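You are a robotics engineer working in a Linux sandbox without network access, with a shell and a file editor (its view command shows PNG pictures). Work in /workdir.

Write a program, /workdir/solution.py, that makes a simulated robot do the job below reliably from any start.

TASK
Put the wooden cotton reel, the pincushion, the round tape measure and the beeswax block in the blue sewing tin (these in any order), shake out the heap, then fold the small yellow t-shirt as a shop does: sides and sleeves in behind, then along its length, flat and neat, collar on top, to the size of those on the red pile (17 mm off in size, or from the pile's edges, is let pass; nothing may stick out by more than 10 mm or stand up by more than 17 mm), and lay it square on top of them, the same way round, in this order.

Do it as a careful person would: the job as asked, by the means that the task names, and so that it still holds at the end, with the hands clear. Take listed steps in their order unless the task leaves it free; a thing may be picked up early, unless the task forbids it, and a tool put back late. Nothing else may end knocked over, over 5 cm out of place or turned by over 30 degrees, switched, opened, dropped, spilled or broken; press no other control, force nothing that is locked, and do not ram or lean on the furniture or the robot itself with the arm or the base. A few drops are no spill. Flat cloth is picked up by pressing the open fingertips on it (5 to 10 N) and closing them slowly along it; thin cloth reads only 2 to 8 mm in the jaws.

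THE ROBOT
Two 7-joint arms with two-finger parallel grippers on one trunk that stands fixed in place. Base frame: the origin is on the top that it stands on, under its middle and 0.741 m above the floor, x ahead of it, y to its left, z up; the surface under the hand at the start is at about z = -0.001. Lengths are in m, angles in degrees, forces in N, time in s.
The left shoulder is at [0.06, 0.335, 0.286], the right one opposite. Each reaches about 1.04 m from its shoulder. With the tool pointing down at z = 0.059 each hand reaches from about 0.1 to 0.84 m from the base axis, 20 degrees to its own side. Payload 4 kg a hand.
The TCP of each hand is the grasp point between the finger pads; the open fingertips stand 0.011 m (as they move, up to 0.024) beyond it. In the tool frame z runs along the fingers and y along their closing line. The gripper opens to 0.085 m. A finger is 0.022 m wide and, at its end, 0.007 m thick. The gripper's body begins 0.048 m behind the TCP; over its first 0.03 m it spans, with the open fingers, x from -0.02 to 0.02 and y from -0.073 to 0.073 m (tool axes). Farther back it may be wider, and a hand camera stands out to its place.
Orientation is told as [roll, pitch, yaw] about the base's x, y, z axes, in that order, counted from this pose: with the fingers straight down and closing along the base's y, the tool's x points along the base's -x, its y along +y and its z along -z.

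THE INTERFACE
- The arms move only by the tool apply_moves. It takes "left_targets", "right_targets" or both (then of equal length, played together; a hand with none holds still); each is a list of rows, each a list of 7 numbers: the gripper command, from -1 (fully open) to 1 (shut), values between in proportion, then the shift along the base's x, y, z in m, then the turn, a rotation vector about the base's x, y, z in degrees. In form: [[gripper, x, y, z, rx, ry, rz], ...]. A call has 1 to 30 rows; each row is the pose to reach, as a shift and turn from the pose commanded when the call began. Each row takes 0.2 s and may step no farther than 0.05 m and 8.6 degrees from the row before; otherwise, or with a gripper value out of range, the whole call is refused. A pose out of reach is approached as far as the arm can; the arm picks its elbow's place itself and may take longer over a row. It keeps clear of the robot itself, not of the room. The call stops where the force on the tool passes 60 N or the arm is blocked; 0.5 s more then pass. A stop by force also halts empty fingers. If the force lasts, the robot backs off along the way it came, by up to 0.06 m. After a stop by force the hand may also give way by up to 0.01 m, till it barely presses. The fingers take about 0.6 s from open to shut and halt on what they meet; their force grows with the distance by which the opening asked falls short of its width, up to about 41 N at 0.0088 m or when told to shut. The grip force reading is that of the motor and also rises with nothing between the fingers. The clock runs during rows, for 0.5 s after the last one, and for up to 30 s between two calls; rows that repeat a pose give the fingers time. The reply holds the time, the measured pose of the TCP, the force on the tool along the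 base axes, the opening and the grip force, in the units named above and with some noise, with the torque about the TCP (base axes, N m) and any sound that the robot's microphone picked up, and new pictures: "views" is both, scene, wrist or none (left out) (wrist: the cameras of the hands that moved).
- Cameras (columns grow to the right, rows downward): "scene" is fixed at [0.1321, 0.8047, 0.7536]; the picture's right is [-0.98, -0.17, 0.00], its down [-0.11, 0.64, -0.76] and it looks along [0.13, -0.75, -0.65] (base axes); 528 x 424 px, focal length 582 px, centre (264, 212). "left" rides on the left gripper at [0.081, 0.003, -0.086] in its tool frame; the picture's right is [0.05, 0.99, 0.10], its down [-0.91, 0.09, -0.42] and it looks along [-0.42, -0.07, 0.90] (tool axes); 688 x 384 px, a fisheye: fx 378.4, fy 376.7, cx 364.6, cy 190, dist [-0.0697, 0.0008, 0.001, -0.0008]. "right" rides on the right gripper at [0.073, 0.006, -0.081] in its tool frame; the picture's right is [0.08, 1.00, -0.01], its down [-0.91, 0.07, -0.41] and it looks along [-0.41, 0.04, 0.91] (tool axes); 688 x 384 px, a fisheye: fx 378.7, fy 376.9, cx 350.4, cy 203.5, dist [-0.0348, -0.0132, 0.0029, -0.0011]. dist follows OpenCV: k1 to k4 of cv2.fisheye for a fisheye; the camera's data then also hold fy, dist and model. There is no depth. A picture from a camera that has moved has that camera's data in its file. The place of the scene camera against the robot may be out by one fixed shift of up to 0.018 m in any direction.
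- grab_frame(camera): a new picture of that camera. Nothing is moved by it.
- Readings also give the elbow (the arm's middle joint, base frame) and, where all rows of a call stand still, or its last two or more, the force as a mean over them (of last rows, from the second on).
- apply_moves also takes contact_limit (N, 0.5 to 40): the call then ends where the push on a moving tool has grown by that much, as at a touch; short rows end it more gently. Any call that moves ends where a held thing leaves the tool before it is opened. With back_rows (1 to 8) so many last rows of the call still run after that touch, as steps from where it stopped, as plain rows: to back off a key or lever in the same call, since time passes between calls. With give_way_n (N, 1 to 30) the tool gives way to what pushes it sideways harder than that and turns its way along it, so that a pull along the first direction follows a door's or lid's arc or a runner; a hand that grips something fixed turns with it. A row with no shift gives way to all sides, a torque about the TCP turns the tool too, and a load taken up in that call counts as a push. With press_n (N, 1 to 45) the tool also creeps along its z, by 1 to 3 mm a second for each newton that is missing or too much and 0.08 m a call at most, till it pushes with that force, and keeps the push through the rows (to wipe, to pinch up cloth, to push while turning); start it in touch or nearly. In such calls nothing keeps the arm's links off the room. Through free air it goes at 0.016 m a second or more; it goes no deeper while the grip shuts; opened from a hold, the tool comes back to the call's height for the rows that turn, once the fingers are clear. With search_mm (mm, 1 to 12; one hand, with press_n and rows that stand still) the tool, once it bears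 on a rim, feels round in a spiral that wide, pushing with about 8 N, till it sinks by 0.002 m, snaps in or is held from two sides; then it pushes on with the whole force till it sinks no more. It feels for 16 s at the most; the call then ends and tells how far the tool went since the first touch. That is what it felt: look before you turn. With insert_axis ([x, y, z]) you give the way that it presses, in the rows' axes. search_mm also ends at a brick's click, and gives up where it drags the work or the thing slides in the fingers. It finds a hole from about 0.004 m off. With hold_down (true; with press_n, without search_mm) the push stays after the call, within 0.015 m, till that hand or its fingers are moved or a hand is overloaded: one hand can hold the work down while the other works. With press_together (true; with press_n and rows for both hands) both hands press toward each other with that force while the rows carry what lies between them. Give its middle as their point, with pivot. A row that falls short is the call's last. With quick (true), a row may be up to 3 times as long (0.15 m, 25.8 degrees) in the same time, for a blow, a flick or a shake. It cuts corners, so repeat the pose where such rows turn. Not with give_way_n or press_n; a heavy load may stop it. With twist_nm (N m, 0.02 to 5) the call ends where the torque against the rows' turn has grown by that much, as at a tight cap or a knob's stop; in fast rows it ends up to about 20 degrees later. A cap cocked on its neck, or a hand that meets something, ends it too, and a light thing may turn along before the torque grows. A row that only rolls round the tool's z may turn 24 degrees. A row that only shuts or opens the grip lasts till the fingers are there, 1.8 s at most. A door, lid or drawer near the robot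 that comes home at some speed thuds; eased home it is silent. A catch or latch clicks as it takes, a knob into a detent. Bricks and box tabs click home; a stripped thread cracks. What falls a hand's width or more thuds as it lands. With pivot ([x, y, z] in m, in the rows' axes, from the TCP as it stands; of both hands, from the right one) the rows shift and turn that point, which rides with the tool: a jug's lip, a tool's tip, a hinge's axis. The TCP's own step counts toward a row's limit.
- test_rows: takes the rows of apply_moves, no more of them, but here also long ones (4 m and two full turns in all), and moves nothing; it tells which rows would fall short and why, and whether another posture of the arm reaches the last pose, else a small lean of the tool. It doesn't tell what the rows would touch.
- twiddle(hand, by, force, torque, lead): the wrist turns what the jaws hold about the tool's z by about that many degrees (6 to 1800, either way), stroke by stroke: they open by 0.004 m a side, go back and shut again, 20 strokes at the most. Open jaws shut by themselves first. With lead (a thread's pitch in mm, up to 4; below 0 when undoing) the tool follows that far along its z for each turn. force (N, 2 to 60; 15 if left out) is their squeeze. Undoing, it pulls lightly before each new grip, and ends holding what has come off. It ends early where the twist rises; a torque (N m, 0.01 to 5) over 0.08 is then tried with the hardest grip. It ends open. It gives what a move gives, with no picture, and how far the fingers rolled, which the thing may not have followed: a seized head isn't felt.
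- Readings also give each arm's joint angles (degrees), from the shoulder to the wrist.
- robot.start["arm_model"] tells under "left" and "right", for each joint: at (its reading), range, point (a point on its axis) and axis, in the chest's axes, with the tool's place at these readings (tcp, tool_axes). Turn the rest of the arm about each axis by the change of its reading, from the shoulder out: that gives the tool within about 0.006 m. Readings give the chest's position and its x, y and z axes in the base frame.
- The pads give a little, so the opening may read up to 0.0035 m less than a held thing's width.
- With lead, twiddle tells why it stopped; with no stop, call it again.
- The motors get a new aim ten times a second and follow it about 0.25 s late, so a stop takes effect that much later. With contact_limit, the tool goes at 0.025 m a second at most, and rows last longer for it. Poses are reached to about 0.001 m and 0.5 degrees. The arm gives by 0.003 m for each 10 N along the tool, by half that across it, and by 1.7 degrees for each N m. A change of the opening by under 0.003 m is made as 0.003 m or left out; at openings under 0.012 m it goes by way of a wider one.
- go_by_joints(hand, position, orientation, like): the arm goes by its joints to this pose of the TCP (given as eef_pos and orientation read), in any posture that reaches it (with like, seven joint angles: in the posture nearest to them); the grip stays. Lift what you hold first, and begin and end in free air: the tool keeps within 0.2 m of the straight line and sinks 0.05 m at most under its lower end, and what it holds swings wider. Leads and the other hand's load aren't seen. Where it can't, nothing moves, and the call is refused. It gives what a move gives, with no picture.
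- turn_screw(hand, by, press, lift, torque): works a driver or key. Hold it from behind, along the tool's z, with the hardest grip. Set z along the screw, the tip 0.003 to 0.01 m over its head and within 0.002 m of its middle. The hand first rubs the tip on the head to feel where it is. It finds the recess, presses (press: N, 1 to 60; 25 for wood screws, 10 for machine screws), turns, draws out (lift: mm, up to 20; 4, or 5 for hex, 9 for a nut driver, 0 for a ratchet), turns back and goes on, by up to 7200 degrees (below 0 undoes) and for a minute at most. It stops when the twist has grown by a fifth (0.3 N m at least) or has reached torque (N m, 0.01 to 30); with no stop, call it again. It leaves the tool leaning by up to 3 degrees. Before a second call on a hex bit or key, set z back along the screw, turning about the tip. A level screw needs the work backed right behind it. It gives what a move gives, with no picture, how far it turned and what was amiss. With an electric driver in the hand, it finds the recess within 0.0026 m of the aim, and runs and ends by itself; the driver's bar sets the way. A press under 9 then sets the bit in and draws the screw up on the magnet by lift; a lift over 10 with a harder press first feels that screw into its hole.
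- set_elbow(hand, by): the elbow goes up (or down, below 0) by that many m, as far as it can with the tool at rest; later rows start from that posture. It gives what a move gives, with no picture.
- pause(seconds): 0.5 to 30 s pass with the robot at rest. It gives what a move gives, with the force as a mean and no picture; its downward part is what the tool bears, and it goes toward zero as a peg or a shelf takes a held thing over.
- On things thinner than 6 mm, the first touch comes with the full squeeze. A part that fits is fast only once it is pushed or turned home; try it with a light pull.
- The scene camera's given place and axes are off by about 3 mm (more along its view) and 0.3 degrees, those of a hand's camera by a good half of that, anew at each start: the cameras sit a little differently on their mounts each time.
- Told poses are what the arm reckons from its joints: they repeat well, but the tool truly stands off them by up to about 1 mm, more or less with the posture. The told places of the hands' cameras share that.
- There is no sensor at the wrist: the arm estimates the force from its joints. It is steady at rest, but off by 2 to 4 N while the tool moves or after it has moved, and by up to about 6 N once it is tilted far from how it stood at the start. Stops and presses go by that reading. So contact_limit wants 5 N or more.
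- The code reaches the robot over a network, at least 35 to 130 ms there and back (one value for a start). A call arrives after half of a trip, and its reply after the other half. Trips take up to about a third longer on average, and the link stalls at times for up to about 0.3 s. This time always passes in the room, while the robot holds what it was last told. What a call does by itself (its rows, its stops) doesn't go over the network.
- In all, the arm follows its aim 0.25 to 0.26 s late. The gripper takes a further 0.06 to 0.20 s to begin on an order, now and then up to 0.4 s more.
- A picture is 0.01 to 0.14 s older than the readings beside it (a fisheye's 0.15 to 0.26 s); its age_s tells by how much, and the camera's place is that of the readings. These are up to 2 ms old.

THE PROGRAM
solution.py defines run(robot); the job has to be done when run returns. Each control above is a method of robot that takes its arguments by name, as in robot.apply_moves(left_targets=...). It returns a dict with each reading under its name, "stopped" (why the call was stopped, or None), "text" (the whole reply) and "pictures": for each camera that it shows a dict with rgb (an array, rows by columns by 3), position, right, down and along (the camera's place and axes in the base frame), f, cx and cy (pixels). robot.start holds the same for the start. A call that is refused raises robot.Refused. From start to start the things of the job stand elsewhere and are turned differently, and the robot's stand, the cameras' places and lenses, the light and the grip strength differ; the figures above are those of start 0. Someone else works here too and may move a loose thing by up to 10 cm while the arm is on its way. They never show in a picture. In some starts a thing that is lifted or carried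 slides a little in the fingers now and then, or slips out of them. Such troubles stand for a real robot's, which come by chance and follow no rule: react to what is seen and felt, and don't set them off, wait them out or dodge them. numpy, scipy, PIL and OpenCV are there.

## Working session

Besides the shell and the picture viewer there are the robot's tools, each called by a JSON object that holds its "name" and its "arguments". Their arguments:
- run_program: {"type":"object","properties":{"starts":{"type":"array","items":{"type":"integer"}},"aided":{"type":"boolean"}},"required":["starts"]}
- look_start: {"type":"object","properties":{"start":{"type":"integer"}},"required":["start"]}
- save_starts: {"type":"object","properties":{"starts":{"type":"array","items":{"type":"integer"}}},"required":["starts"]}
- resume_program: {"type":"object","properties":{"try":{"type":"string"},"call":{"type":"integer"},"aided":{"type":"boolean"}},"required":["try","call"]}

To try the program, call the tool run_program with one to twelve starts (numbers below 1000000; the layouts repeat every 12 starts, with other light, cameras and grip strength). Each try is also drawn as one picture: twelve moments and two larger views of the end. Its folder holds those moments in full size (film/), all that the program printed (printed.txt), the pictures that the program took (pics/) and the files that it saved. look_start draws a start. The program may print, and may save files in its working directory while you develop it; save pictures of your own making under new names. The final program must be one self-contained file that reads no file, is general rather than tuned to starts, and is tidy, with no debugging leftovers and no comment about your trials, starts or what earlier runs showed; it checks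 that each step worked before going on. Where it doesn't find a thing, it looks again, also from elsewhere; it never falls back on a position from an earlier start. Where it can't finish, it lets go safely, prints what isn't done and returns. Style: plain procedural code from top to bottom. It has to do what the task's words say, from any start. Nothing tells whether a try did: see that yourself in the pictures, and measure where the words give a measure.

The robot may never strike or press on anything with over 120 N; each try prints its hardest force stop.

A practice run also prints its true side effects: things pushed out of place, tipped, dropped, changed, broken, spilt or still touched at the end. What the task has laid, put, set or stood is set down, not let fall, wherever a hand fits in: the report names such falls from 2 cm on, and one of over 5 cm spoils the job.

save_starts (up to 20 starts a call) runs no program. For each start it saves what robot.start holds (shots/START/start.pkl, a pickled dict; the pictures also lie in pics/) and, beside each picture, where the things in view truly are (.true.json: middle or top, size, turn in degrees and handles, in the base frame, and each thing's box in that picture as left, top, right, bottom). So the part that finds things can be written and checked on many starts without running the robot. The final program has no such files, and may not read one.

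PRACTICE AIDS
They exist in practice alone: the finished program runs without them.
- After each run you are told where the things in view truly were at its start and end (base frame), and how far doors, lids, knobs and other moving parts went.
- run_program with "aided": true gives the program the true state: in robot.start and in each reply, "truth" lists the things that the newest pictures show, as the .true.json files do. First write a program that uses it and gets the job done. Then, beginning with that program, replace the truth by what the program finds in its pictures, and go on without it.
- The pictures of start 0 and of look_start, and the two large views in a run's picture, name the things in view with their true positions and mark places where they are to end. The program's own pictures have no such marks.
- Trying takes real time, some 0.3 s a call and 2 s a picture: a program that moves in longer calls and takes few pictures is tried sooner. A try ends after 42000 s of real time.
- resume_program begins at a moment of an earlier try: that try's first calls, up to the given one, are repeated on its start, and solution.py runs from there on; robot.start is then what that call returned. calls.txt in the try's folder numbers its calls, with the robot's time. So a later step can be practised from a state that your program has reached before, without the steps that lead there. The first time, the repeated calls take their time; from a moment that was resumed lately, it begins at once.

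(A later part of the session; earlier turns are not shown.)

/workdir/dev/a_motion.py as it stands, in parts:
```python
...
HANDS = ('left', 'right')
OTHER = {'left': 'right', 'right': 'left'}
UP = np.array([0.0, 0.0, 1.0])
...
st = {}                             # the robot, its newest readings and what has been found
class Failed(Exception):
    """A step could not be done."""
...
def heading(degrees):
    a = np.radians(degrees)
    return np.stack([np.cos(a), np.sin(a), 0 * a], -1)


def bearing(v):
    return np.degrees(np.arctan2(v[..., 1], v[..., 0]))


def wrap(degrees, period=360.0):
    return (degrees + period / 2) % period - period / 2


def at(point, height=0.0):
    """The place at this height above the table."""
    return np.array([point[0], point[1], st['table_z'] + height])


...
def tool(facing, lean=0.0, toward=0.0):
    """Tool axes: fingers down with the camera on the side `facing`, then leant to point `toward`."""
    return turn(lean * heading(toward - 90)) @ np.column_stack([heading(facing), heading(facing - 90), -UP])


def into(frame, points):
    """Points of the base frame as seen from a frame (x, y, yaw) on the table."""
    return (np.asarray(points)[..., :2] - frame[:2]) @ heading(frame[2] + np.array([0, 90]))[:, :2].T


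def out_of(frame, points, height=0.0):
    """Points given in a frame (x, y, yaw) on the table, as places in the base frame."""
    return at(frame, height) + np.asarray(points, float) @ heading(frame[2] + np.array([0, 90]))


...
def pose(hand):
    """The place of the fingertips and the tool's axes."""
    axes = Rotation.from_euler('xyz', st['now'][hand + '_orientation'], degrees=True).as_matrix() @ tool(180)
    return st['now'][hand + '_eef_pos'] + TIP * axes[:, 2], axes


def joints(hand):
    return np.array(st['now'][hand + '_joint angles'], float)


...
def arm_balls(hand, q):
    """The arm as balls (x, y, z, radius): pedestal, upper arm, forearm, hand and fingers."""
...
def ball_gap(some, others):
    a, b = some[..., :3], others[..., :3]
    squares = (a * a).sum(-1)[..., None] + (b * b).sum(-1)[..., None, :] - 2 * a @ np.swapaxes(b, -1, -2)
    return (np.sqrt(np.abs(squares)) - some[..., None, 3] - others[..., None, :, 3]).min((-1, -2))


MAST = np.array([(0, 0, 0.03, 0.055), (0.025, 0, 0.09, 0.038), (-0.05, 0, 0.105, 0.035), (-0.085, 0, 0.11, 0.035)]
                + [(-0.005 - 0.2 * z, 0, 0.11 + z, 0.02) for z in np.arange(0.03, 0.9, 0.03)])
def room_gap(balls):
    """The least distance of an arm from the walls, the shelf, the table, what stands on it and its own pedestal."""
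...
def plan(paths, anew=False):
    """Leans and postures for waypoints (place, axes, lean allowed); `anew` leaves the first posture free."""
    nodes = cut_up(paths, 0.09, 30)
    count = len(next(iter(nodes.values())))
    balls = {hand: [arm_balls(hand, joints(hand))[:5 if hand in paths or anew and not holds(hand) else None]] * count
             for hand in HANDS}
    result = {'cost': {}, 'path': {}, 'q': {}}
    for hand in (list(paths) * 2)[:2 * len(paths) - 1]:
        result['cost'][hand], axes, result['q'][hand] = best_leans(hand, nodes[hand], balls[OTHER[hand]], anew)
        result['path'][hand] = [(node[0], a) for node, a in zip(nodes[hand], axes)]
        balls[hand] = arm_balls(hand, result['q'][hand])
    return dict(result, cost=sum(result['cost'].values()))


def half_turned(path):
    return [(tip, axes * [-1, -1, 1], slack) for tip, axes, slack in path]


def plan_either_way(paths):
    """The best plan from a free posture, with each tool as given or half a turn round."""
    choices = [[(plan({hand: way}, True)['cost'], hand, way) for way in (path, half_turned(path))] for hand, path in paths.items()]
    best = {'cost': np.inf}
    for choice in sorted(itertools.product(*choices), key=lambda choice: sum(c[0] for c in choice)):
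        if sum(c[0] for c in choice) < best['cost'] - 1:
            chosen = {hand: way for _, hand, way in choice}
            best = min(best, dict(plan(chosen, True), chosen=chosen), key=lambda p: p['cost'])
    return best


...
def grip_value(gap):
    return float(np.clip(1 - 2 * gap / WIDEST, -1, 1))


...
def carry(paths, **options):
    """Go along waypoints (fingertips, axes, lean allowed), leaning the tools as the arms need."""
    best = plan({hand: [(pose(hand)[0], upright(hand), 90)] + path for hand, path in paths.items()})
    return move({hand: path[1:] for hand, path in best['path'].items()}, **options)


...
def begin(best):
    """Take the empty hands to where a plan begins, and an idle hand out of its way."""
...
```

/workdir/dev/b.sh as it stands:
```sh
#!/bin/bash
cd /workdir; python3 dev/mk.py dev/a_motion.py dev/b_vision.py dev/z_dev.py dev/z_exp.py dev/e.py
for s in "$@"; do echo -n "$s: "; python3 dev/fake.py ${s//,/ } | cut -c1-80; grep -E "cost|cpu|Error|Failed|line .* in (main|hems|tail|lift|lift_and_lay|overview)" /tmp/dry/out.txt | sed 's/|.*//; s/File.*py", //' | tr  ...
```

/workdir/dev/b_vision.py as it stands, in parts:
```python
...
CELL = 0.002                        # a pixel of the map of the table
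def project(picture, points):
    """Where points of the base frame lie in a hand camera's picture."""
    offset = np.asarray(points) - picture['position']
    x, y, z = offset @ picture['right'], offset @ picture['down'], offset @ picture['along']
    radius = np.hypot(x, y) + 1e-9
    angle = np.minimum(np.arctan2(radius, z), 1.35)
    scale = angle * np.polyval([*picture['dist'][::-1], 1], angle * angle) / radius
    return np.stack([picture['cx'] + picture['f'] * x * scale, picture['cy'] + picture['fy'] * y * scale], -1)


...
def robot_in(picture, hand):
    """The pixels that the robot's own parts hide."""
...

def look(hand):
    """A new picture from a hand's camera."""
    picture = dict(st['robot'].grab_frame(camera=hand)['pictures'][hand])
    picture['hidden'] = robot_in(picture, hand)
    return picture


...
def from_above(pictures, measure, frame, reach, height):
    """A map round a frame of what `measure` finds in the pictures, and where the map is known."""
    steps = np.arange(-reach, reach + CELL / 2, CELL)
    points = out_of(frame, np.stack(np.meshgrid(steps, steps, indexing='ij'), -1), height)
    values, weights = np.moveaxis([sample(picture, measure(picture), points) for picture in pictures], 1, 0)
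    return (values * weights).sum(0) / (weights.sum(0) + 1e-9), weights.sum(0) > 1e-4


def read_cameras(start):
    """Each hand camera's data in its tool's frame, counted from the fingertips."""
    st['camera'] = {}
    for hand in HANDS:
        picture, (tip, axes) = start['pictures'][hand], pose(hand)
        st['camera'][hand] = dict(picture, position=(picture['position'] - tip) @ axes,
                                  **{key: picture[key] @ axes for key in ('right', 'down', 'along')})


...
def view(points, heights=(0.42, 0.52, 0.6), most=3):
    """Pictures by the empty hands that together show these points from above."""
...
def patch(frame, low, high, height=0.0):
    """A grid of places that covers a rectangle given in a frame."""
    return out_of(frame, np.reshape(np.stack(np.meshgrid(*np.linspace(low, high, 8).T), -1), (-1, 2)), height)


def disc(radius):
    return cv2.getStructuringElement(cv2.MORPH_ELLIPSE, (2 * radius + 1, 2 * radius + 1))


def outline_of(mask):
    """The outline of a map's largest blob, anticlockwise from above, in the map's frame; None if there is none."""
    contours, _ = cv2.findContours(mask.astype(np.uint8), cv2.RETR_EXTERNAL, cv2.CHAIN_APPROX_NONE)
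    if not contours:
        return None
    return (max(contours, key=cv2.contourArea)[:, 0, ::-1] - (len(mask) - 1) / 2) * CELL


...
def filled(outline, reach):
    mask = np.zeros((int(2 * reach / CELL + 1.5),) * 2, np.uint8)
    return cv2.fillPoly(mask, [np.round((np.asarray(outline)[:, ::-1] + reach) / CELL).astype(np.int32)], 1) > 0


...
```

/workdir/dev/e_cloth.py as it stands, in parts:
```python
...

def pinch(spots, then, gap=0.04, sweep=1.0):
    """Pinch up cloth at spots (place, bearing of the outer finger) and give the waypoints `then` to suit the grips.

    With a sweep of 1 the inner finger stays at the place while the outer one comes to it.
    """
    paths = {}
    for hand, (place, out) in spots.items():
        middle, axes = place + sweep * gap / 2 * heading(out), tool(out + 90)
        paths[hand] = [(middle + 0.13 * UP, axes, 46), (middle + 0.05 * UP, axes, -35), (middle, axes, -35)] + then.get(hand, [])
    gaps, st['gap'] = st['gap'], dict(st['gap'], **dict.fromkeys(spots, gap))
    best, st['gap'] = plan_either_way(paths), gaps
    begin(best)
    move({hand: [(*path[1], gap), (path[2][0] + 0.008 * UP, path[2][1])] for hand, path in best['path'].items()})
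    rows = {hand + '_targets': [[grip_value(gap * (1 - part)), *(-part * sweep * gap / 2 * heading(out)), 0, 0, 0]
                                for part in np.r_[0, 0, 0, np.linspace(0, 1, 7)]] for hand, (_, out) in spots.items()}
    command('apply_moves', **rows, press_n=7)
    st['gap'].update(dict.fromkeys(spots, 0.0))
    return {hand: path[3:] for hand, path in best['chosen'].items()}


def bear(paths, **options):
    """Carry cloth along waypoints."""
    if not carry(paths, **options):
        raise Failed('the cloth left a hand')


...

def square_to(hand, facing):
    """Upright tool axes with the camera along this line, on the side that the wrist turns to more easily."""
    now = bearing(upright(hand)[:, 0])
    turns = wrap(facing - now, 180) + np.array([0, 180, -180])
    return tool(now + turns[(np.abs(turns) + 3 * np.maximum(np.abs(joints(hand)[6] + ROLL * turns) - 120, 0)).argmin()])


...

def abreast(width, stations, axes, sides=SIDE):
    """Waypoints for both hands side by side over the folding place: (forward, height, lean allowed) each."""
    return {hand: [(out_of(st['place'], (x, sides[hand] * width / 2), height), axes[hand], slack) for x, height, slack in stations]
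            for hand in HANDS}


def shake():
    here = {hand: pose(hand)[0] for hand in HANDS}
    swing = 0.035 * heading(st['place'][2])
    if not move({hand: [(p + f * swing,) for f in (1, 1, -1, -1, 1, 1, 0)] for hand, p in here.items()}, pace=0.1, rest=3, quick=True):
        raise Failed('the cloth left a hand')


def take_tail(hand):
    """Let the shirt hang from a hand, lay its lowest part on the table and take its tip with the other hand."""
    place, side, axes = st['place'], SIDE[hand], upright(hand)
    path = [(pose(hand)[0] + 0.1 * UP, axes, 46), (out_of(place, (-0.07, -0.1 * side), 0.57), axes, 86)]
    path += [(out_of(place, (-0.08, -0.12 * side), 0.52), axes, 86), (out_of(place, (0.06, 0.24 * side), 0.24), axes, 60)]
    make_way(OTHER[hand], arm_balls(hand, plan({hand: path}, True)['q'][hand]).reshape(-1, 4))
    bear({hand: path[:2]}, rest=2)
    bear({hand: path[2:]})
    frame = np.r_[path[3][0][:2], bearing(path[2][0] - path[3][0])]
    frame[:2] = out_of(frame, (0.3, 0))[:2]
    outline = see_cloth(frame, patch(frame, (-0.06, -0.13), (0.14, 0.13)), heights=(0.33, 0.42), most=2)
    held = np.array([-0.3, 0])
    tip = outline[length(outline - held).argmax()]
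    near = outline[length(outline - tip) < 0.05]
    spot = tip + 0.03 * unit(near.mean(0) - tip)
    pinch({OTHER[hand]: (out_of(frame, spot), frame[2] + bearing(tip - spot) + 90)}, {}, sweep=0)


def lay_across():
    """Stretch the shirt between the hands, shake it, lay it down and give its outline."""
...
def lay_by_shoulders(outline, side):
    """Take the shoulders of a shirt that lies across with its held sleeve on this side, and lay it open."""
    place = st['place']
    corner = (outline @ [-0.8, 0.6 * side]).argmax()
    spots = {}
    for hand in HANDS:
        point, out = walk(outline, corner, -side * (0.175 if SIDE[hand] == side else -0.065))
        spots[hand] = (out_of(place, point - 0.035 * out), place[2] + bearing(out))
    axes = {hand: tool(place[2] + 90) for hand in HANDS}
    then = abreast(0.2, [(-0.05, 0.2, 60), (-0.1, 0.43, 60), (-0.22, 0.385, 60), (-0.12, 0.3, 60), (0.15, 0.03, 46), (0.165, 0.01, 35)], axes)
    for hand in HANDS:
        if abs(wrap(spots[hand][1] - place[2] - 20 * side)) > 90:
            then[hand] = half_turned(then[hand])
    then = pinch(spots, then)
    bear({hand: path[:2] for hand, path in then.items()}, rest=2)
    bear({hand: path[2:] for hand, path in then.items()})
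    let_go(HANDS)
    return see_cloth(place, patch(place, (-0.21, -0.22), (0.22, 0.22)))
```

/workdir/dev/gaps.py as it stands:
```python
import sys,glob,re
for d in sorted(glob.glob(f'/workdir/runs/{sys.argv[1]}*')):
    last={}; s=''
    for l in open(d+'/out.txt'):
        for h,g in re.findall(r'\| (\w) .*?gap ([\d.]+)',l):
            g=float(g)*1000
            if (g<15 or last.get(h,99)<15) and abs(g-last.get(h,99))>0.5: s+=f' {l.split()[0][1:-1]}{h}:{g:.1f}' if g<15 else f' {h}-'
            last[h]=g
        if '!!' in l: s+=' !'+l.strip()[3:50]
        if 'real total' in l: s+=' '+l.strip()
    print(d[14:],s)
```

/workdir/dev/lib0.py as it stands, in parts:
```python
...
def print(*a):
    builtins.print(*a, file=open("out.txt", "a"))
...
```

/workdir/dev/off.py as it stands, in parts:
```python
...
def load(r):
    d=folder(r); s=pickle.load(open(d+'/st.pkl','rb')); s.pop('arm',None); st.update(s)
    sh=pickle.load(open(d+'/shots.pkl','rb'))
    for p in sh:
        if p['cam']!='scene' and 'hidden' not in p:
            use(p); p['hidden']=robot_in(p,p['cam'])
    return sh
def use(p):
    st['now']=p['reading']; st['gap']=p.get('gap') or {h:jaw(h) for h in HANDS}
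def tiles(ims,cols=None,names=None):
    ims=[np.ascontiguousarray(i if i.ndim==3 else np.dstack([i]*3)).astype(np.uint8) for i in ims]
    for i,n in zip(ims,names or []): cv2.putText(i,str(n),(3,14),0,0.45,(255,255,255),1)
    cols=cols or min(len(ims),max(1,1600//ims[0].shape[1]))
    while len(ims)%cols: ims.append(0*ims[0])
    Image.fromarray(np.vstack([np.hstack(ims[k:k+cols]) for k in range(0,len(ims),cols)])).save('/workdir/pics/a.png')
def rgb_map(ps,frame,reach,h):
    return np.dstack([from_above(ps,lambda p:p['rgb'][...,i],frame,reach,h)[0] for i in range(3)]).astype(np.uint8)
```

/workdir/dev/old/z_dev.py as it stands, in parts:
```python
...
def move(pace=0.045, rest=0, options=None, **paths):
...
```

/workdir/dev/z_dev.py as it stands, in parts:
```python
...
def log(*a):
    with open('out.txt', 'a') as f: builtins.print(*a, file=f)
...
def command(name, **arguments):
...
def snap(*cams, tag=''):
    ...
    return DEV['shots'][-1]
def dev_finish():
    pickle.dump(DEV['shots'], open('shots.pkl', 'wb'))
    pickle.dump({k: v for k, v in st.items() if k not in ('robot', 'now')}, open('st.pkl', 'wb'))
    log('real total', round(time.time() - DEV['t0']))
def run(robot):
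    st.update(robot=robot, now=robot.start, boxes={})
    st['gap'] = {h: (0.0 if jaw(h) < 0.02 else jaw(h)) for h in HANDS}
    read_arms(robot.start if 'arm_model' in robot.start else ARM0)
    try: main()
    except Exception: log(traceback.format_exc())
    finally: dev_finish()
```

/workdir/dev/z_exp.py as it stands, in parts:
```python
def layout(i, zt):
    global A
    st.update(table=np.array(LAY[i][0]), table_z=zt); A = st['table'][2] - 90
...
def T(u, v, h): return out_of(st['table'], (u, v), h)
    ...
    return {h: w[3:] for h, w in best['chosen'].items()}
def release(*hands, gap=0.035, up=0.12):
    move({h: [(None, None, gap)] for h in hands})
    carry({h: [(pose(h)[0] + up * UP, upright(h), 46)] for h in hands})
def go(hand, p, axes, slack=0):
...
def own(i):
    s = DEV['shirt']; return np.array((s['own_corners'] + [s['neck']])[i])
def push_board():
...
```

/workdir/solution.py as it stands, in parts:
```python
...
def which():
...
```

```bash
cd /workdir; python3 - <<'E'
s=open('dev/e_cloth.py').read()
a=s.index('def square_to'); b=s.index('def abreast')
s=s[:a]+s[b:]
s=s.replace("axes = {hand: tool(place[2] + 90) for hand in HANDS}","axes = {hand: tool(place[2] - 90) for hand in HANDS}")
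s=s.replace('''    for hand in HANDS:
        if abs(wrap(spots[hand][1] - place[2] - 20 * side)) > 90:
            then[hand] = half_turned(then[hand])
''','')
s+='''

def edge(outline, xs, side):
    """How far an outline reaches to one side at these places along it."""
    level = np.abs(outline[:, 0] - np.asarray(xs)[..., None]) < 1.5 * CELL
    return side * np.where(level, side * outline[:, 1], -1).max(-1)


def lined_up(frame, outline):
    """A frame along the shirt's middle with its origin half a shirt from the hem, and the outline in it."""
    for _ in range(3):
        hem = np.median(edge(outline[:, ::-1], np.linspace(-0.06, 0.06, 7), -1))
        xs = hem + np.linspace(0.06, 0.18, 7)
        slope, offset = np.polyfit(xs, (edge(outline, xs, 1) + edge(outline, xs, -1)) / 2, 1)
        shift = np.array([hem + 0.2, offset + slope * (hem + 0.2), np.degrees(np.arctan(slope))])
        frame, outline = np.r_[out_of(frame, shift[:2])[:2], frame[2] + shift[2]], into(shift, outline)
    return frame, outline


def arc(start, out, reach, short, end=0.014, lean=35):
    """Waypoints that turn held cloth over a line `reach` inward of it, ending `short` of its mirror image."""
    line, path = start - reach * heading(out), []
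    for angle in range(30, 181, 30):
        part = angle / 180
        across, up, _ = (reach - short * part) * heading(angle)
        path.append((line + across * heading(out) + (0.003 + 0.85 * up + end * part) * UP,
                     tool(out + 90, lean * max(0, 1.5 * part - 0.5), out), 35))
    return path


def turn_over(grips, out, short, end, gap=0.04):
    """Pinch cloth at two grips (place, distance from the fold) and fold it over."""
    choices = []
    for order in (grips, grips[::-1]):
        then = {hand: arc(place, out, reach, short, end) for hand, (place, reach) in zip(HANDS, order)}
        spots = {hand: (place, out) for hand, (place, _) in zip(HANDS, order)}
        choices.append(plan_pinch(spots, then, gap))
    then = pinch(min(choices, key=lambda choice: choice['cost']))
    snap(*HANDS)
    bear({hand: path[:3] for hand, path in then.items()}, pace=0.03)
    snap(*HANDS)
    bear({hand: path[3:] for hand, path in then.items()}, pace=0.03)
    snap(*HANDS)
    move({hand: [(None, None, 0.025), (pose(hand)[0] - 0.03 * heading(out) + 0.02 * UP,)] for hand in HANDS}, pace=0.02)
    carry({hand: [(pose(hand)[0] + 0.1 * UP, pose(hand)[1], 46)] for hand in HANDS})


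def fold_side(frame, outline, side, line, deep):
    xs = np.array([-0.16, 0.085])
    ys = edge(outline, xs, side) - side * deep
    turn_over([(out_of(frame, (x, y)), side * (y - line)) for x, y in zip(xs, ys)], frame[2] + 90 * side, 0.004, 0.012)
    return see_cloth(frame, patch(frame, (-0.21, -0.15), (0.21, 0.15)), 0.008)


def fold_length(frame, outline, deep, gap):
    ys = np.array([-0.07, 0.07]) + (edge(outline, 0.1, 1) + edge(outline, 0.1, -1)) / 2
    xs = edge(outline[:, ::-1], ys, 1) - deep
    line = outline[:, 0].max() - 0.229 - 0.007
    turn_over([(out_of(frame, (x, y), 0.003), x - line) for x, y in zip(xs, ys)], frame[2], 0.004, 0.015, gap)
    return see_cloth(frame, patch(frame, (-0.28, -0.12), (0, 0.12)), 0.015, heights=(0.33, 0.42))
'''
a=s.index('def pinch('); b=s.index('def bear')
s=s[:a]+'''def plan_pinch(spots, then={}, gap=0.04, sweep=1.0):
    """A plan to pinch up cloth at spots (place, bearing of the outer finger) and go on by the waypoints `then`.

    With a sweep of 1 the inner finger stays at the place while the outer one comes to it.
    """
    paths, shifts = {}, {}
    for hand, (place, out) in spots.items():
        shifts[hand], axes = sweep * gap / 2 * heading(out), tool(out + 90)
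        paths[hand] = [(place + shifts[hand] + up * UP, axes, slack) for up, slack in ((0.13, 46), (0.05, -35), (0, -35))] + then.get(hand, [])
    gaps, st['gap'] = st['gap'], dict(st['gap'], **dict.fromkeys(spots, gap))
    best, st['gap'] = plan_either_way(paths), gaps
    return dict(best, gap=gap, shifts=shifts)


def pinch(best):
    """Pinch as planned, and give the waypoints that are to follow."""
    begin(best)
    move({hand: [(*path[1], best['gap']), (path[2][0] + 0.008 * UP, path[2][1])] for hand, path in best['path'].items()})
    rows = {hand + '_targets': [[grip_value(best['gap'] * (1 - part)), *(-part * shift), 0, 0, 0] for part in np.r_[0, 0, 0, np.linspace(0, 1, 7)]]
            for hand, shift in best['shifts'].items()}
    command('apply_moves', **rows, press_n=7)
    st['gap'].update(dict.fromkeys(best['path'], 0.0))
    return {hand: path[3:] for hand, path in best['chosen'].items()}


'''+s[b:]
s=s.replace("pinch({OTHER[hand]: (out_of(frame, spot), frame[2] + bearing(tip - spot) + 90)}, {}, sweep=0)","pinch(plan_pinch({OTHER[hand]: (out_of(frame, spot), frame[2] + bearing(tip - spot) + 90)}, gap=0.05, sweep=0))")
s=s.replace("then = pinch(spots, then)\n    bear({hand: path[:2]","then = pinch(plan_pinch(spots, then))\n    bear({hand: path[:2]")
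open('dev/e_cloth.py','w').write(s)
s=open('dev/z_exp.py').read()
a=s.index('def pinch'); b=s.index('def release')
s=s[:a]+s[b:]
s+='''def park_board():
    p = at([0.462, 0.028], 0.011 + 0.006)
    tin = st['boxes'].pop('blue sewing tin')
    go('left', p + 0.15 * UP, tool(-20))
    move({'left': [(p + 0.1 * UP, None, 0.02), (p,)]})
    g = grip_value(0.02); d = T(0.40, -0.15, 0) - T(0, 0, 0)
    command('apply_moves', left_targets=[[g, 0, 0, 0, 0, 0, 0]] * 6 + [[g, *(d * f), 0, 0, 0] for f in np.linspace(0, 1, 24)], press_n=18)
    move({'left': [(pose('left')[0] + 0.12 * UP,)]})
    st['boxes']['tin'] = (tin[0] + d, tin[1])
'''
open('dev/z_exp.py','w').write(s)
s=open('dev/z_dev.py').read()
s=s.replace("def dev_finish","def look(hand):\n    p = snap(hand); p['hidden'] = robot_in(p, hand); return p\ndef dev_finish")
s=s.replace("    try: main()","    read_cameras(robot.start if robot.start['t'] == 0 else {'pictures': {h: snap(h) for h in HANDS}})\n    try: main()")
open('dev/z_dev.py','w').write(s)
E
cat > dev/e.py <<'E'
def main():
    n, zt = which(); layout(8, zt)
    park_board()
    st['place'] = np.r_[T(0.585, 0.34, 0)[:2], A]
    pinch(plan_pinch({'left': (at([0.283, 0.022]), 180)}, sweep=0))
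    take_tail('left')
    o = lay_across()
    o = lay_by_shoulders(o, 1)
    frame, o = lined_up(st['place'], o); log('frame', frame)
    deep, deep2, gap = {8: (0.025, 0.035, 0.05), 20: (0.018, 0.025, 0.04), 32: (0.032, 0.045, 0.06), 44: (0.025, 0.035, 0.035)}[n]
    o = fold_side(frame, o, -1, -0.0945, deep)
    o = fold_side(frame, o, 1, np.median(edge(o, np.linspace(-0.15, 0.12, 9), -1)) + 0.189, deep)
    o = fold_length(frame, o, deep2, gap)
if 'DRY' in globals():
    FAKE = [np.array([[-50, 50], [-50, -50], [60, 0]]),
        np.array([[46, -184], [142, -230], [130, 160], [164, 178], [172, 222], [156, 240], [64, 210], [-14, 176], [-62, 138], [-102, 106], [-104, -40], [-98, -116], [-36, -106]])]
    for a, b in ((200, 200), (95, 200), (95, 95), (95, 95)): FAKE.append(np.clip([[-200, -160], [20, -160], [40, -200], [140, -170], [200, -60], [200, 60], [140, 170], [40, 200], [20, 160], [-200, 160]], [-300, -a], [300, b]))
    def see_cloth(frame, points, height=0, **options):
        log('views', len(view(points, **options))); return outline_of(filled(FAKE.pop(0) / 1000, 0.4))
E
sed -i 's/dev\/b_vision.py dev\/z_dev/dev\/b_vision.py dev\/e_cloth.py dev\/z_dev/; s/"cost|cpu/"cost|views|cpu/; s/line .\* in (main.*overview)"/line .* in "/' dev/b.sh; dev/b.sh 8; cut -c1-200 /tmp/dry/out.txt | sed 's/F \[[^]]*\]//g; s/gap [0-9.]*//g; s/, / /g' | grep -v snap | awk 'NR%3==0'
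```

```text
8: 
  line 825, in run;  line 869, in main;  line 691, in take_tail;  line 619, in see_cloth;    raise Failed('the yellow shirt is not to be seen');Failed: the yellow shirt is not to be seen;

[3] apply 0s t 12.4 +6.7 | l [0.701 0.382 0.017] lean 0   q [-6 60 -3 57 2 63 23]
[6] apply 0s t 19.0 +1.3 | l [0.283 0.022 0.008] lean 0   q [54 36 0 119 0 25 -144]
[9] apply 0s t 29.5 +3.5 | l [0.499 0.193 0.24 ] lean 8   q [23 19 13 93 -12 64 -96]
Traceback (most recent call last):
  File "/workdir/solution.py" line 619 in see_cloth
```

```bash
cd /workdir; sed -i "s/^G={}/G={'DRY':True}/" dev/fake.py; dev/b.sh 8; cut -c1-250 /tmp/dry/out.txt | sed 's/F \[[^]]*\]//g; s/gap [0-9.]*//g; s/, / /g' | grep -E "go_by" 
```

```text
8: 
views 2;views 1;views 2;[37] go_by 0s t 99.8 +4.0 cpu 0.8 ;views 2;[56] go_by 0s t 130.2 +4.0 cpu 0.7 ;views 2;[74] go_by 0s t 156.4 +4.0 cpu 1.2 ;  line 825, in run;  line 876, in main;  line 782, in fold_length;  line 767, in turn_over;  line 333, in move;  line 322, in check_rows;    raise Failed('an arm has no room for its move');Failed: an arm has no room for its move;

[1] go_by 0s t 4.0 +4.0 | l [0.462 0.028 0.167] lean 0   q [37 32 0 85 0 63 -17]
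[5] go_by 0s t 17.7 +4.0 | l [0.283 0.022 0.13 ] lean 0   q [54 21 0 112 0 47 -144]
[10] go_by 0s t 33.5 +4.0 | r [ 0.302 -0.132  0.297] lean 16   q [27 -9 0 115 -12 63 54]
[12] go_by 0s t 37.5 +4.0 | r [ 0.321 -0.268  0.207] lean 16   q [-7 -4 0 129 -20 53 95]
[14] go_by 0s t 41.5 +4.0 | r [ 0.31  -0.077  0.13 ] lean 0   q [45 18 0 116 0 45 10]
[22] go_by 0s t 60.8 +4.0 | l [ 0.311 -0.009  0.398] lean 13   q [62 8 0 78 11 86 -48]
[24] go_by 0s t 64.8 +4.0 | l [0.479 0.145 0.13 ] lean 0   q [24 29 0 97 0 53 -33]
[25] go_by 0s t 68.8 +4.0 | r [0.309 0.033 0.13 ] lean 0   q [55 27 0 101 0 52 18]
[32] go_by 0s t 87.8 +4.0 | l [0.404 0.014 0.36 ] lean 3   q [49 20 8 68 -1 90 -68]
[33] go_by 0s t 91.8 +4.0 | l [ 0.261 -0.017  0.472] lean 23   q [77 5 0 71 22 96 -60]
[35] go_by 0s t 95.8 +4.0 | l [0.176 0.158 0.491] lean 19   q [62 -25 0 89 4 98 -81]
[37] go_by 0s t 99.8 +4.0 cpu 0.8 | l [ 0.192 -0.138  0.13 ] lean 0   q [74 33 0 92 0 56 -60]
[38] go_by 0s t 103.8 +4.0 | r [ 0.424 -0.222  0.13 ] lean 0   q [16 21 0 112 0 47 -30]
[51] go_by 0s t 118.2 +4.0 | l [0.048 0.159 0.234] lean 29   q [48 13 -41 114 -1 84 11]
[52] go_by 0s t 122.2 +4.0 | l [0.217 0.022 0.49 ] lean 22   q [76 -8 0 80 14 90 35]
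[54] go_by 0s t 126.2 +4.0 | r [0.561 0.01  0.297] lean 16   q [42 35 0 57 15 80 -57]
[56] go_by 0s t 130.2 +4.0 cpu 0.7 | l [0.265 0.163 0.13 ] lean 8   q [35 14 0 125 -4 49 -19]
[57] go_by 0s t 134.2 +4.0 | r [0.51 0.13 0.13] lean 0   q [46 53 0 50 0 77 -59]
[70] go_by 0s t 148.4 +4.0 | l [0.223 0.022 0.413] lean 24   q [78 -10 0 97 17 76 30]
[72] go_by 0s t 152.4 +4.0 | r [ 0.546 -0.097  0.297] lean 16   q [29 20 0 82 6 63 -14]
[74] go_by 0s t 156.4 +4.0 cpu 1.2 | l [0.522 0.079 0.384] lean 22   q [40 13 8 78 8 69 -63]
[75] go_by 0s t 160.4 +4.0 | l [0.57  0.002 0.133] lean 8   q [28 46 0 66 -8 66 -101]
[76] go_by 0s t 164.4 +4.0 | r [ 0.539 -0.134  0.133] lean 25   q [7 31 0 101 -35 44 94]
```

```bash
cd /workdir; python3 - <<'E'
s=open('dev/a_motion.py').read()
s=s.replace("for hand in (list(paths) * 2)[:2 * len(paths) - 1]:","for hand in list(paths) * len(paths):")
s=s.replace('''            chosen = {hand: way for _, hand, way in choice}
            best = min(best, dict(plan(chosen, True), chosen=chosen), key=lambda p: p['cost'])''','''            best = cheapest([best, plan({hand: way for _, hand, way in choice}, True)])''')
s=s.replace("def half_turned(path):","def cheapest(plans):\n    return min(plans, key=lambda one: one['cost'])\n\n\ndef half_turned(path):")
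open('dev/a_motion.py','w').write(s)
s=open('dev/e_cloth.py').read()
s=s.replace("best['chosen'].items()","best['path'].items()")
s=s.replace('''def bear(paths, **options):
    """Carry cloth along waypoints."""
    if not carry(paths, **options):
        raise Failed('the cloth left a hand')''','''def kept(moved):
    if not moved:
        raise Failed('the cloth left a hand')''')
s=s.replace('''    if not move({hand: [(p + f * swing,) for f in (1, 1, -1, -1, 1, 1, 0)] for hand, p in here.items()}, pace=0.1, rest=3, quick=True):
        raise Failed('the cloth left a hand')''','''    kept(move({hand: [(p + f * swing,) for f in (1, 1, -1, -1, 1, 1, 0)] for hand, p in here.items()}, pace=0.1, rest=3, quick=True))''')
s=s.replace('''    then = pinch(plan_pinch(spots, then))
    bear({hand: path[:2] for hand, path in then.items()}, rest=2)
    bear({hand: path[2:] for hand, path in then.items()})
''','''    kept(move(pinch(plan_pinch(spots, then))))
''')
s=s.replace("(-0.1, 0.43, 60), (-0.22, 0.385, 60),","(-0.1, 0.42, 60), *[(-0.22, 0.4, 60)] * 3, (-0.215, 0.35, 60),").replace("(-0.12, 0.3, 60), (0.15, 0.03, 46)","(-0.12, 0.29, 60), (0.15, 0.03, 46)")
import re
s=s.replace("bear({hand: path[:3] for hand, path in then.items()}, pace=0.03)","kept(move({hand: path[:3] for hand, path in then.items()}, pace=0.03))").replace("bear({hand: path[3:] for hand, path in then.items()}, pace=0.03)","kept(move({hand: path[3:] for hand, path in then.items()}, pace=0.03))")
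s=re.sub(r'^    bear\((.*)\)$',r'    kept(carry(\1))',s,flags=re.M)
s=s.replace("pinch(min(choices, key=lambda choice: choice['cost']))","pinch(cheapest(choices))")
s=s.replace("    carry({hand: [(pose(hand)[0] + 0.1 * UP, pose(hand)[1], 46)] for hand in HANDS})\n","    move({hand: [(pose(hand)[0] + 0.1 * UP,)] for hand in HANDS})\n")
open('dev/e_cloth.py','w').write(s)
E
dev/b.sh 8 20 32 44
```

```text
8: 
views 2;views 1;[24] go_by 0s t 64.8 +4.0 cpu 0.6 ;views 2;[37] go_by 0s t 100.2 +4.0 cpu 0.9 ;views 2;[56] go_by 0s t 130.4 +4.0 cpu 0.6 ;views 2;[74] go_by 0s t 156.4 +4.0 cpu 1.5 ;  line 824, in run;  line 875, in main;  line 781, in fold_length;  line 766, in turn_over;  line 336, in move;  line 325, in check_rows;    raise Failed('an arm has no room for its move');Failed: an arm has no room for its move;

20: 
views 2;views 1;[24] go_by 0s t 64.8 +4.0 cpu 0.5 ;views 1;[35] go_by 0s t 96.2 +4.0 cpu 0.9 ;views 2;[54] go_by 0s t 126.4 +4.0 cpu 0.6 ;views 2;  line 824, in run;  line 875, in main;  line 781, in fold_length;  line 760, in turn_over;  line 651, in pinch;  line 425, in begin;    raise Failed('the arms do not reach');Failed: the arms do not reach;

32: views 1
views 1;views 1;views 2;[35] go_by 0s t 96.2 +4.0 cpu 0.5 ;views 1;[52] go_by 0s t 122.2 +4.0 cpu 0.7 ;views 2;[72] go_by 0s t 155.8 +4.0 cpu 1.3 ;views 1;

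44: 
views 1;views 1;[23] go_by 0s t 64.8 +4.0 cpu 0.8 ;views 2;[36] go_by 0s t 100.2 +4.0 cpu 0.9 ;views 2;[56] go_by 0s t 134.4 +4.0 cpu 0.6 ;views 1;[72] go_by 0s t 156.4 +4.0 cpu 1.4 ;  line 824, in run;  line 875, in main;  line 781, in fold_length;  line 766, in turn_over;  line 336, in move;  line 325, in check_rows;    raise Failed('an arm has no room for its move');Failed: an arm has no room for its move;
```

```bash
cd /workdir; cut -c1-250 /tmp/dry/out.txt | sed 's/F \[[^]]*\]//g; s/gap [0-9.]*//g; s/, / /g' | grep -v snap | grep -B9 Traceback; python3 - <<'E'
exec(open('/workdir/dev/off.py').read())
s=pickle.load(open('/tmp/dry/st.pkl','rb')); st.update(s); p=pickle.load(open('/tmp/dry/shots.pkl','rb'))[-1]; use(p)
b={h:arm_balls(h,joints(h)) for h in HANDS}
print([room_gap(x) for x in b.values()],ball_gap(*b.values()))
d=np.linalg.norm(b['left'][:,None,:3]-b['right'][None,:,:3],axis=2)-b['left'][:,None,3]-b['right'][None,:,3]; print(np.unravel_index(d.argmin(),d.shape))
print([ball_gap(x[5:],MAST) for x in b.values()])
E
```

```text
[70] go_by 0s t 152.4 +4.0 | r [ 0.497 -0.197  0.395] lean 30   q [-4 23 0 64 -29 101 71]
views 1
[72] go_by 0s t 156.4 +4.0 cpu 1.4 | l [0.373 0.005 0.153] lean 10   q [51 34 6 85 -1 71 -66]
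[73] go_by 0s t 160.4 +4.0 | l [0.563 0.004 0.133] lean 8   q [29 45 0 68 -9 65 -101]
[74] go_by 0s t 164.4 +4.0 | r [ 0.531 -0.133  0.133] lean 16   q [13 31 0 97 -20 46 76]
[75] apply 0s t 165.7 +1.3 | l [0.563 0.004 0.011] lean 8   q [28 54 -1 75 -9 50 -99] | r [ 0.531 -0.133  0.011] lean 16   q [11 43 -4 103 -24 28 84]
[76] apply 0s t 168.4 +2.7 | l [0.546 0.008 0.011] lean 8   q [28 52 -1 79 -10 48 -99] | r [ 0.514 -0.128  0.011] lean 16   q [11 42 -5 106 -25 26 84]
[79] apply 0s t 170.3 +1.9 | l [0.488 0.022 0.116] lean 8   q [30 37 -1 88 -9 54 -102] | r [ 0.456 -0.115  0.117] lean 16   q [17 25 -1 111 -22 37 75]
[82] apply 0s t 174.4 +4.1 | l [0.19  0.095 0.021] lean 0   q [67 27 8 139 -15 14 -122] | r [ 0.155 -0.04   0.021] lean 19   q [88 33 -5 131 46 30 -59]
Traceback (most recent call last):
[np.float64(0.10804726639629239), np.float64(0.016097629194950412)] 0.00599820929733548
(np.int64(17), np.int64(20))
[np.float64(0.1102131133191577), np.float64(0.016097629194950412)]
```

```bash
cd /workdir; python3 - <<'E'
s=open('dev/e_cloth.py').read()
s=s.replace('''tool(out + 90, lean * max(0, 1.5 * part - 0.5), out), 35))
    return path''','''tool(out + 90, lean * max(0, 1.5 * part - 0.5), out), 35))
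    away = path[-1][0] - 0.025 * heading(out)
    return path + [(away + up * UP, *path[-1][1:]) for up in (0.02, 0.1)]''')
s=s.replace("kept(move({hand: path[3:] for hand, path in then.items()}, pace=0.03))","kept(move({hand: path[3:-2] for hand, path in then.items()}, pace=0.03))")
a=s.index("    move({hand: [(None, None, 0.025)"); b=s.index("\n\ndef fold_side")
s=s[:a]+"    move({hand: [(None, None, 0.025)] + path[-2:] for hand, path in then.items()}, pace=0.02)\n"+s[b:]
open('dev/e_cloth.py','w').write(s)
E
sed -i 's/T(0.585, 0.34, 0)/T(0.58, 0.29, 0)/' dev/e.py; dev/b.sh 8 20 32 44
```

```text
8: views 1
views 2;views 1;[24] go_by 0s t 64.8 +4.0 cpu 0.5 ;views 2;[37] go_by 0s t 100.2 +4.0 cpu 1.1 ;views 2;[55] go_by 0s t 129.9 +4.0 cpu 1.1 ;views 2;[72] go_by 0s t 155.8 +4.0 cpu 2.0 ;views 1;

20: views 1
views 2;views 1;[24] go_by 0s t 64.8 +4.0 cpu 0.5 ;views 1;[35] go_by 0s t 96.2 +4.0 cpu 1.1 ;views 2;[53] go_by 0s t 125.9 +4.0 cpu 1.1 ;views 2;[70] go_by 0s t 151.8 +4.0 cpu 2.0 ;views 1;

32: views 1
views 1;views 1;[25] go_by 0s t 72.8 +4.0 cpu 0.5 ;views 2;[38] go_by 0s t 108.2 +4.0 cpu 1.2 ;views 1;[55] go_by 0s t 137.7 +4.0 cpu 1.0 ;views 2;[73] go_by 0s t 167.4 +4.0 cpu 1.4 ;views 1;

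44: views 1
views 1;views 1;[23] go_by 0s t 64.8 +4.0 cpu 0.8 ;views 2;[36] go_by 0s t 100.2 +4.0 cpu 1.0 ;views 2;[55] go_by 0s t 133.9 +4.0 cpu 1.0 ;views 2;[72] go_by 0s t 159.8 +4.0 cpu 1.9 ;views 1;
```

{"name": "run_program", "arguments": {"starts": [8,20,32,44], "aided": true}}

```text
start 8: the program ran to its end; ended at 189 s after 86 calls; force stops 0; side effects: notions board was pushed out of place; picture: runs/016_start8/film.png
truly, at the start (base frame, m): wooden cotton reel middle [0.518, -0.006, 0.032], turned -38.0 degrees; blue sewing tin inside top [0.421, -0.092, 0.015], turned 76.0 degrees; pincushion middle [0.519, 0.073, 0.031], turned 48.0 degrees; round tape measure middle [0.454, 0.085, 0.02], turned 134.0 degrees; beeswax block middle [0.406, 0.021, 0.021], turned -32.0 degrees; small yellow t-shirt middle [0.178, -0.023, 0.032], its own corners (two of the hem, then the upper outer ends) [[0.179, -0.104, 0.001], [0.174, -0.031, 0.001], [0.283, 0.022, 0.001], [0.098, -0.076, 0.001]], the middle of its top edge [0.205, 0.061, 0.006], 21% lying open; blue sewing tin middle [0.421, -0.092, 0.029], turned 76.0 degrees; mending board middle [0.451, -0.027, 0.006], turned -110.0 degrees; folded red t-shirt middle [0.273, 0.348, 0.031], turned -115.0 degrees; folded red t-shirt middle [0.271, 0.339, 0.01], turned -117.0 degrees; dark willow basket middle [0.268, -0.4, 0.038], turned -14.0 degrees
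truly, at the end (base frame, m): wooden cotton reel middle [0.745, 0.308, 0.032], turned -38.0 degrees; blue sewing tin inside top [0.646, 0.224, 0.015], turned 75.0 degrees; pincushion middle [0.748, 0.387, 0.031], turned 47.0 degrees; round tape measure middle [0.66, 0.38, 0.02], turned 144.0 degrees; beeswax block middle [0.634, 0.338, 0.021], turned -33.0 degrees; small yellow t-shirt middle [0.282, 0.029, 0.015], its own corners (two of the hem, then the upper outer ends) [[0.236, -0.028, 0.008], [0.282, 0.06, 0.009], [0.301, 0.095, 0.023], [0.261, 0.013, 0.018]], the middle of its top edge [0.22, 0.056, 0.003], 29% lying open; folded red t-shirt middle [0.273, 0.348, 0.031], turned -115.0 degrees; folded red t-shirt middle [0.271, 0.339, 0.01], turned -117.0 degrees; dark willow basket middle [0.268, -0.4, 0.038], turned -14.0 degrees

start 20: the program ran to its end; ended at 201 s after 84 calls; force stops 0; side effects: notions board was pushed out of place; picture: runs/016_start20/film.png
truly, at the start (base frame, m): wooden cotton reel middle [0.518, -0.006, 0.027], turned -38.0 degrees; blue sewing tin inside top [0.421, -0.092, 0.01], turned 76.0 degrees; pincushion middle [0.519, 0.073, 0.026], turned 48.0 degrees; round tape measure middle [0.454, 0.085, 0.015], turned 134.0 degrees; beeswax block middle [0.406, 0.021, 0.016], turned -32.0 degrees; small yellow t-shirt middle [0.178, -0.023, 0.027], its own corners (two of the hem, then the upper outer ends) [[0.179, -0.104, -0.004], [0.174, -0.031, -0.004], [0.283, 0.022, -0.004], [0.098, -0.076, -0.004]], the middle of its top edge [0.205, 0.061, 0.0], 21% lying open; blue sewing tin middle [0.421, -0.092, 0.023], turned 76.0 degrees; mending board middle [0.451, -0.027, 0.0], turned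 -110.0 degrees; folded red t-shirt middle [0.273, 0.348, 0.026], turned -115.0 degrees; dark willow basket middle [0.268, -0.4, 0.032], turned -14.0 degrees; folded red t-shirt middle [0.271, 0.339, 0.005], turned -117.0 degrees
truly, at the end (base frame, m): wooden cotton reel middle [0.745, 0.308, 0.027], turned -40.0 degrees; blue sewing tin inside top [0.642, 0.227, 0.01], turned 70.0 degrees; pincushion middle [0.748, 0.381, 0.026], turned 44.0 degrees; round tape measure middle [0.669, 0.394, 0.015], turned 147.0 degrees; beeswax block middle [0.632, 0.338, 0.016], turned -35.0 degrees; small yellow t-shirt middle [0.313, 0.001, 0.01], its own corners (two of the hem, then the upper outer ends) [[0.252, -0.018, 0.005], [0.303, 0.068, 0.004], [0.358, 0.051, 0.021], [0.304, -0.052, 0.027]], the middle of its top edge [0.211, 0.03, -0.003], 28% lying open; folded red t-shirt middle [0.273, 0.348, 0.026], turned -115.0 degrees; folded red t-shirt middle [0.271, 0.339, 0.005], turned -117.0 degrees; dark willow basket middle [0.268, -0.4, 0.032], turned -14.0 degrees

start 32: the program ran to its end; ended at 216 s after 88 calls; force stops 0; side effects: notions board was pushed out of place; picture: runs/016_start32/film.png
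truly, at the start (base frame, m): wooden cotton reel middle [0.518, -0.006, 0.028], turned -38.0 degrees; blue sewing tin inside top [0.421, -0.092, 0.011], turned 76.0 degrees; pincushion middle [0.519, 0.073, 0.027], turned 48.0 degrees; round tape measure middle [0.454, 0.085, 0.016], turned 134.0 degrees; beeswax block middle [0.406, 0.021, 0.017], turned -32.0 degrees; small yellow t-shirt middle [0.178, -0.023, 0.028], its own corners (two of the hem, then the upper outer ends) [[0.179, -0.104, -0.002], [0.174, -0.031, -0.002], [0.283, 0.022, -0.003], [0.098, -0.076, -0.003]], the middle of its top edge [0.205, 0.061, 0.002], 21% lying open; blue sewing tin middle [0.421, -0.092, 0.025], turned 76.0 degrees; folded red t-shirt middle [0.273, 0.348, 0.027], turned -115.0 degrees; folded red t-shirt middle [0.271, 0.339, 0.006], turned -117.0 degrees; mending board middle [0.451, -0.027, 0.002], turned -110.0 degrees
truly, at the end (base frame, m): wooden cotton reel middle [0.729, 0.279, 0.028], turned -35.0 degrees; blue sewing tin inside top [0.641, 0.19, 0.011], turned 58.0 degrees; pincushion middle [0.734, 0.352, 0.027], turned 36.0 degrees; round tape measure middle [0.652, 0.359, 0.016], turned 147.0 degrees; beeswax block middle [0.617, 0.312, 0.017], turned -32.0 degrees; small yellow t-shirt middle [0.291, 0.016, 0.012], its own corners (two of the hem, then the upper outer ends) [[0.251, -0.015, 0.011], [0.28, 0.048, 0.004], [0.308, 0.067, 0.013], [0.267, 0.016, 0.006]], the middle of its top edge [0.213, 0.041, -0.002], 29% lying open; folded red t-shirt middle [0.273, 0.348, 0.027], turned -115.0 degrees; folded red t-shirt middle [0.271, 0.339, 0.006], turned -117.0 degrees; dark willow basket middle [0.268, -0.4, 0.034], turned -14.0 degrees

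start 44: the program ran to its end; ended at 198 s after 84 calls; force stops 0; side effects: notions board was pushed out of place; picture: runs/016_start44/film.png
truly, at the start (base frame, m): wooden cotton reel middle [0.518, -0.006, 0.032], turned -38.0 degrees; blue sewing tin inside top [0.421, -0.092, 0.015], turned 75.0 degrees; pincushion middle [0.52, 0.073, 0.031], turned 48.0 degrees; round tape measure middle [0.454, 0.085, 0.02], turned 134.0 degrees; beeswax block middle [0.406, 0.021, 0.021], turned -32.0 degrees; small yellow t-shirt middle [0.178, -0.023, 0.031], its own corners (two of the hem, then the upper outer ends) [[0.179, -0.104, 0.001], [0.174, -0.031, 0.001], [0.283, 0.022, 0.001], [0.098, -0.076, 0.001]], the middle of its top edge [0.205, 0.061, 0.005], 21% lying open; blue sewing tin middle [0.421, -0.092, 0.028], turned 75.0 degrees; mending board middle [0.451, -0.027, 0.005], turned -110.0 degrees; folded red t-shirt middle [0.273, 0.348, 0.031], turned -115.0 degrees; folded red t-shirt middle [0.271, 0.338, 0.01], turned -117.0 degrees; dark willow basket middle [0.268, -0.4, 0.037], turned -14.0 degrees
truly, at the end (base frame, m): wooden cotton reel middle [0.751, 0.317, 0.032], turned -31.0 degrees; blue sewing tin inside top [0.651, 0.152, 0.013], turned 75.0 degrees; pincushion middle [0.745, 0.385, 0.031], turned 50.0 degrees; round tape measure middle [0.659, 0.363, 0.02], turned 141.0 degrees; beeswax block middle [0.634, 0.327, 0.021], turned -27.0 degrees; small yellow t-shirt middle [0.315, 0.007, 0.018], its own corners (two of the hem, then the upper outer ends) [[0.297, -0.065, 0.001], [0.288, 0.05, 0.009], [0.309, -0.004, 0.018], [0.286, -0.097, 0.015]], the middle of its top edge [0.26, 0.08, 0.028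], 25% lying open; folded red t-shirt middle [0.273, 0.348, 0.031], turned -115.0 degrees; folded red t-shirt middle [0.271, 0.338, 0.01], turned -117.0 degrees; dark willow basket middle [0.268, -0.4, 0.037], turned -14.0 degrees
```

```bash
cd /workdir; python3 dev/gaps.py 016; cat > dev/st.py <<'E'
"""st.py reach scale run[:stages] ... : top-down maps of groups of overview pictures"""
exec(open('/workdir/dev/off.py').read())
reach,scale=float(sys.argv[1]),float(sys.argv[2]); ims=[];names=[];cols=None
for a in sys.argv[3:]:
    if a.startswith('c'): cols=int(a[1:]); continue
    r,_,ix=a.partition(':'); sh=load(r); groups=[]; last=-9
    for p in sh:
        if p['cam']!='scene' and p['position'][2]>0.25:
            g=p.get('group')
            if (p['call']-last>3) if g is None else (not groups or groups[-1][0].get('group')!=g): groups.append([])
            groups[-1].append(p); last=p['call']
    for i in ([int(x) for x in ix.split(',')] if ix else range(len(groups))):
        if i>=len(groups): ims.append(0*ims[0]); names.append(''); continue
        ps=groups[i]; fr=st['place'].copy()
        o=outline_of(cv2.morphologyEx((from_above(ps,yellowness,fr,0.6,0.008)[0]>0.22).astype(np.uint8),cv2.MORPH_OPEN,disc(3))) if 'mid' not in ps[0] else into(fr,[ps[0]['mid']])
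        if o is not None: fr[:2]=out_of(fr,(o.min(0)+o.max(0))/2)[:2]
        CELL=0.002/scale; im=np.ascontiguousarray(rgb_map(ps,fr,reach,ps[0].get('level',0.008))[::-1,::-1]); n=len(im)
        for k in np.arange(0,2*reach,0.05): cv2.line(im,(int(k/CELL),n-6),(int(k/CELL),n),(255,255,255),1)
        for t in [x for p in ps for x in p['truth'] or [] if 'yellow' in x['name']][:1]:
            for c in into(fr,t['own_corners']+[t['neck']]): cv2.circle(im,(int((reach-c[1])/CELL),int((reach-c[0])/CELL)),2,(255,0,0),-1)
            cv2.putText(im,f"top {t['top_z']-st['table_z']:.3f} {t['lies_open']}",(3,30),0,0.45,(255,255,255),1)
        CELL=0.002; ims.append(im); names.append(f'{r}:{i} c{ps[-1]["call"]}')
tiles(ims,cols,names)
E
python3 dev/st.py 0.26 1.2 c5 016.8:1,2,3,4,5 016.20:1,2,3,4,5 016.32:1,2,3,4,5 016.44:1,2,3,4,5
```

```text
016_start20  7l:2.6 16r:5.9 19r:3.6 l- r- 27l:3.6 27r:2.6 l- r- 38l:2.3 38r:2.6 l- r- 55l:2.3 55r:2.3 l- r- 73l:2.3 73r:5.3 79r:3.6 l- r- real total 1003
016_start32  !stopped in row 3 (left hand): the held thing le 8l:2.9 16r:5.2 l- r- 28l:4.0 28r:3.6 l- r- 42l:2.3 42r:6.0 45r:4.8 l- r- 59l:2.9 59r:6.4 l- r- 77l:7.2 77r:6.4 83r:5.2 l- r- real total 1064
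016_start44  7l:2.9 15r:5.5 l- r- 26l:2.9 26r:2.0 l- r- 40l:5.3 40r:2.0 43l:2.9 l- r- 57l:2.9 57r:2.9 l- r- 73l:2.0 73r:6.4 76r:5.3 l- r- real total 934
016_start8  7l:2.9 8l:2.3 16r:3.1 l- r- 27l:3.9 27r:2.3 l- r- 40l:2.3 40r:2.3 l- r- 58l:2.3 58r:5.2 61r:3.1 l- r- 75l:8.3 75r:8.1 78l:7.5 78r:4.7 l- r- real total 1035
```

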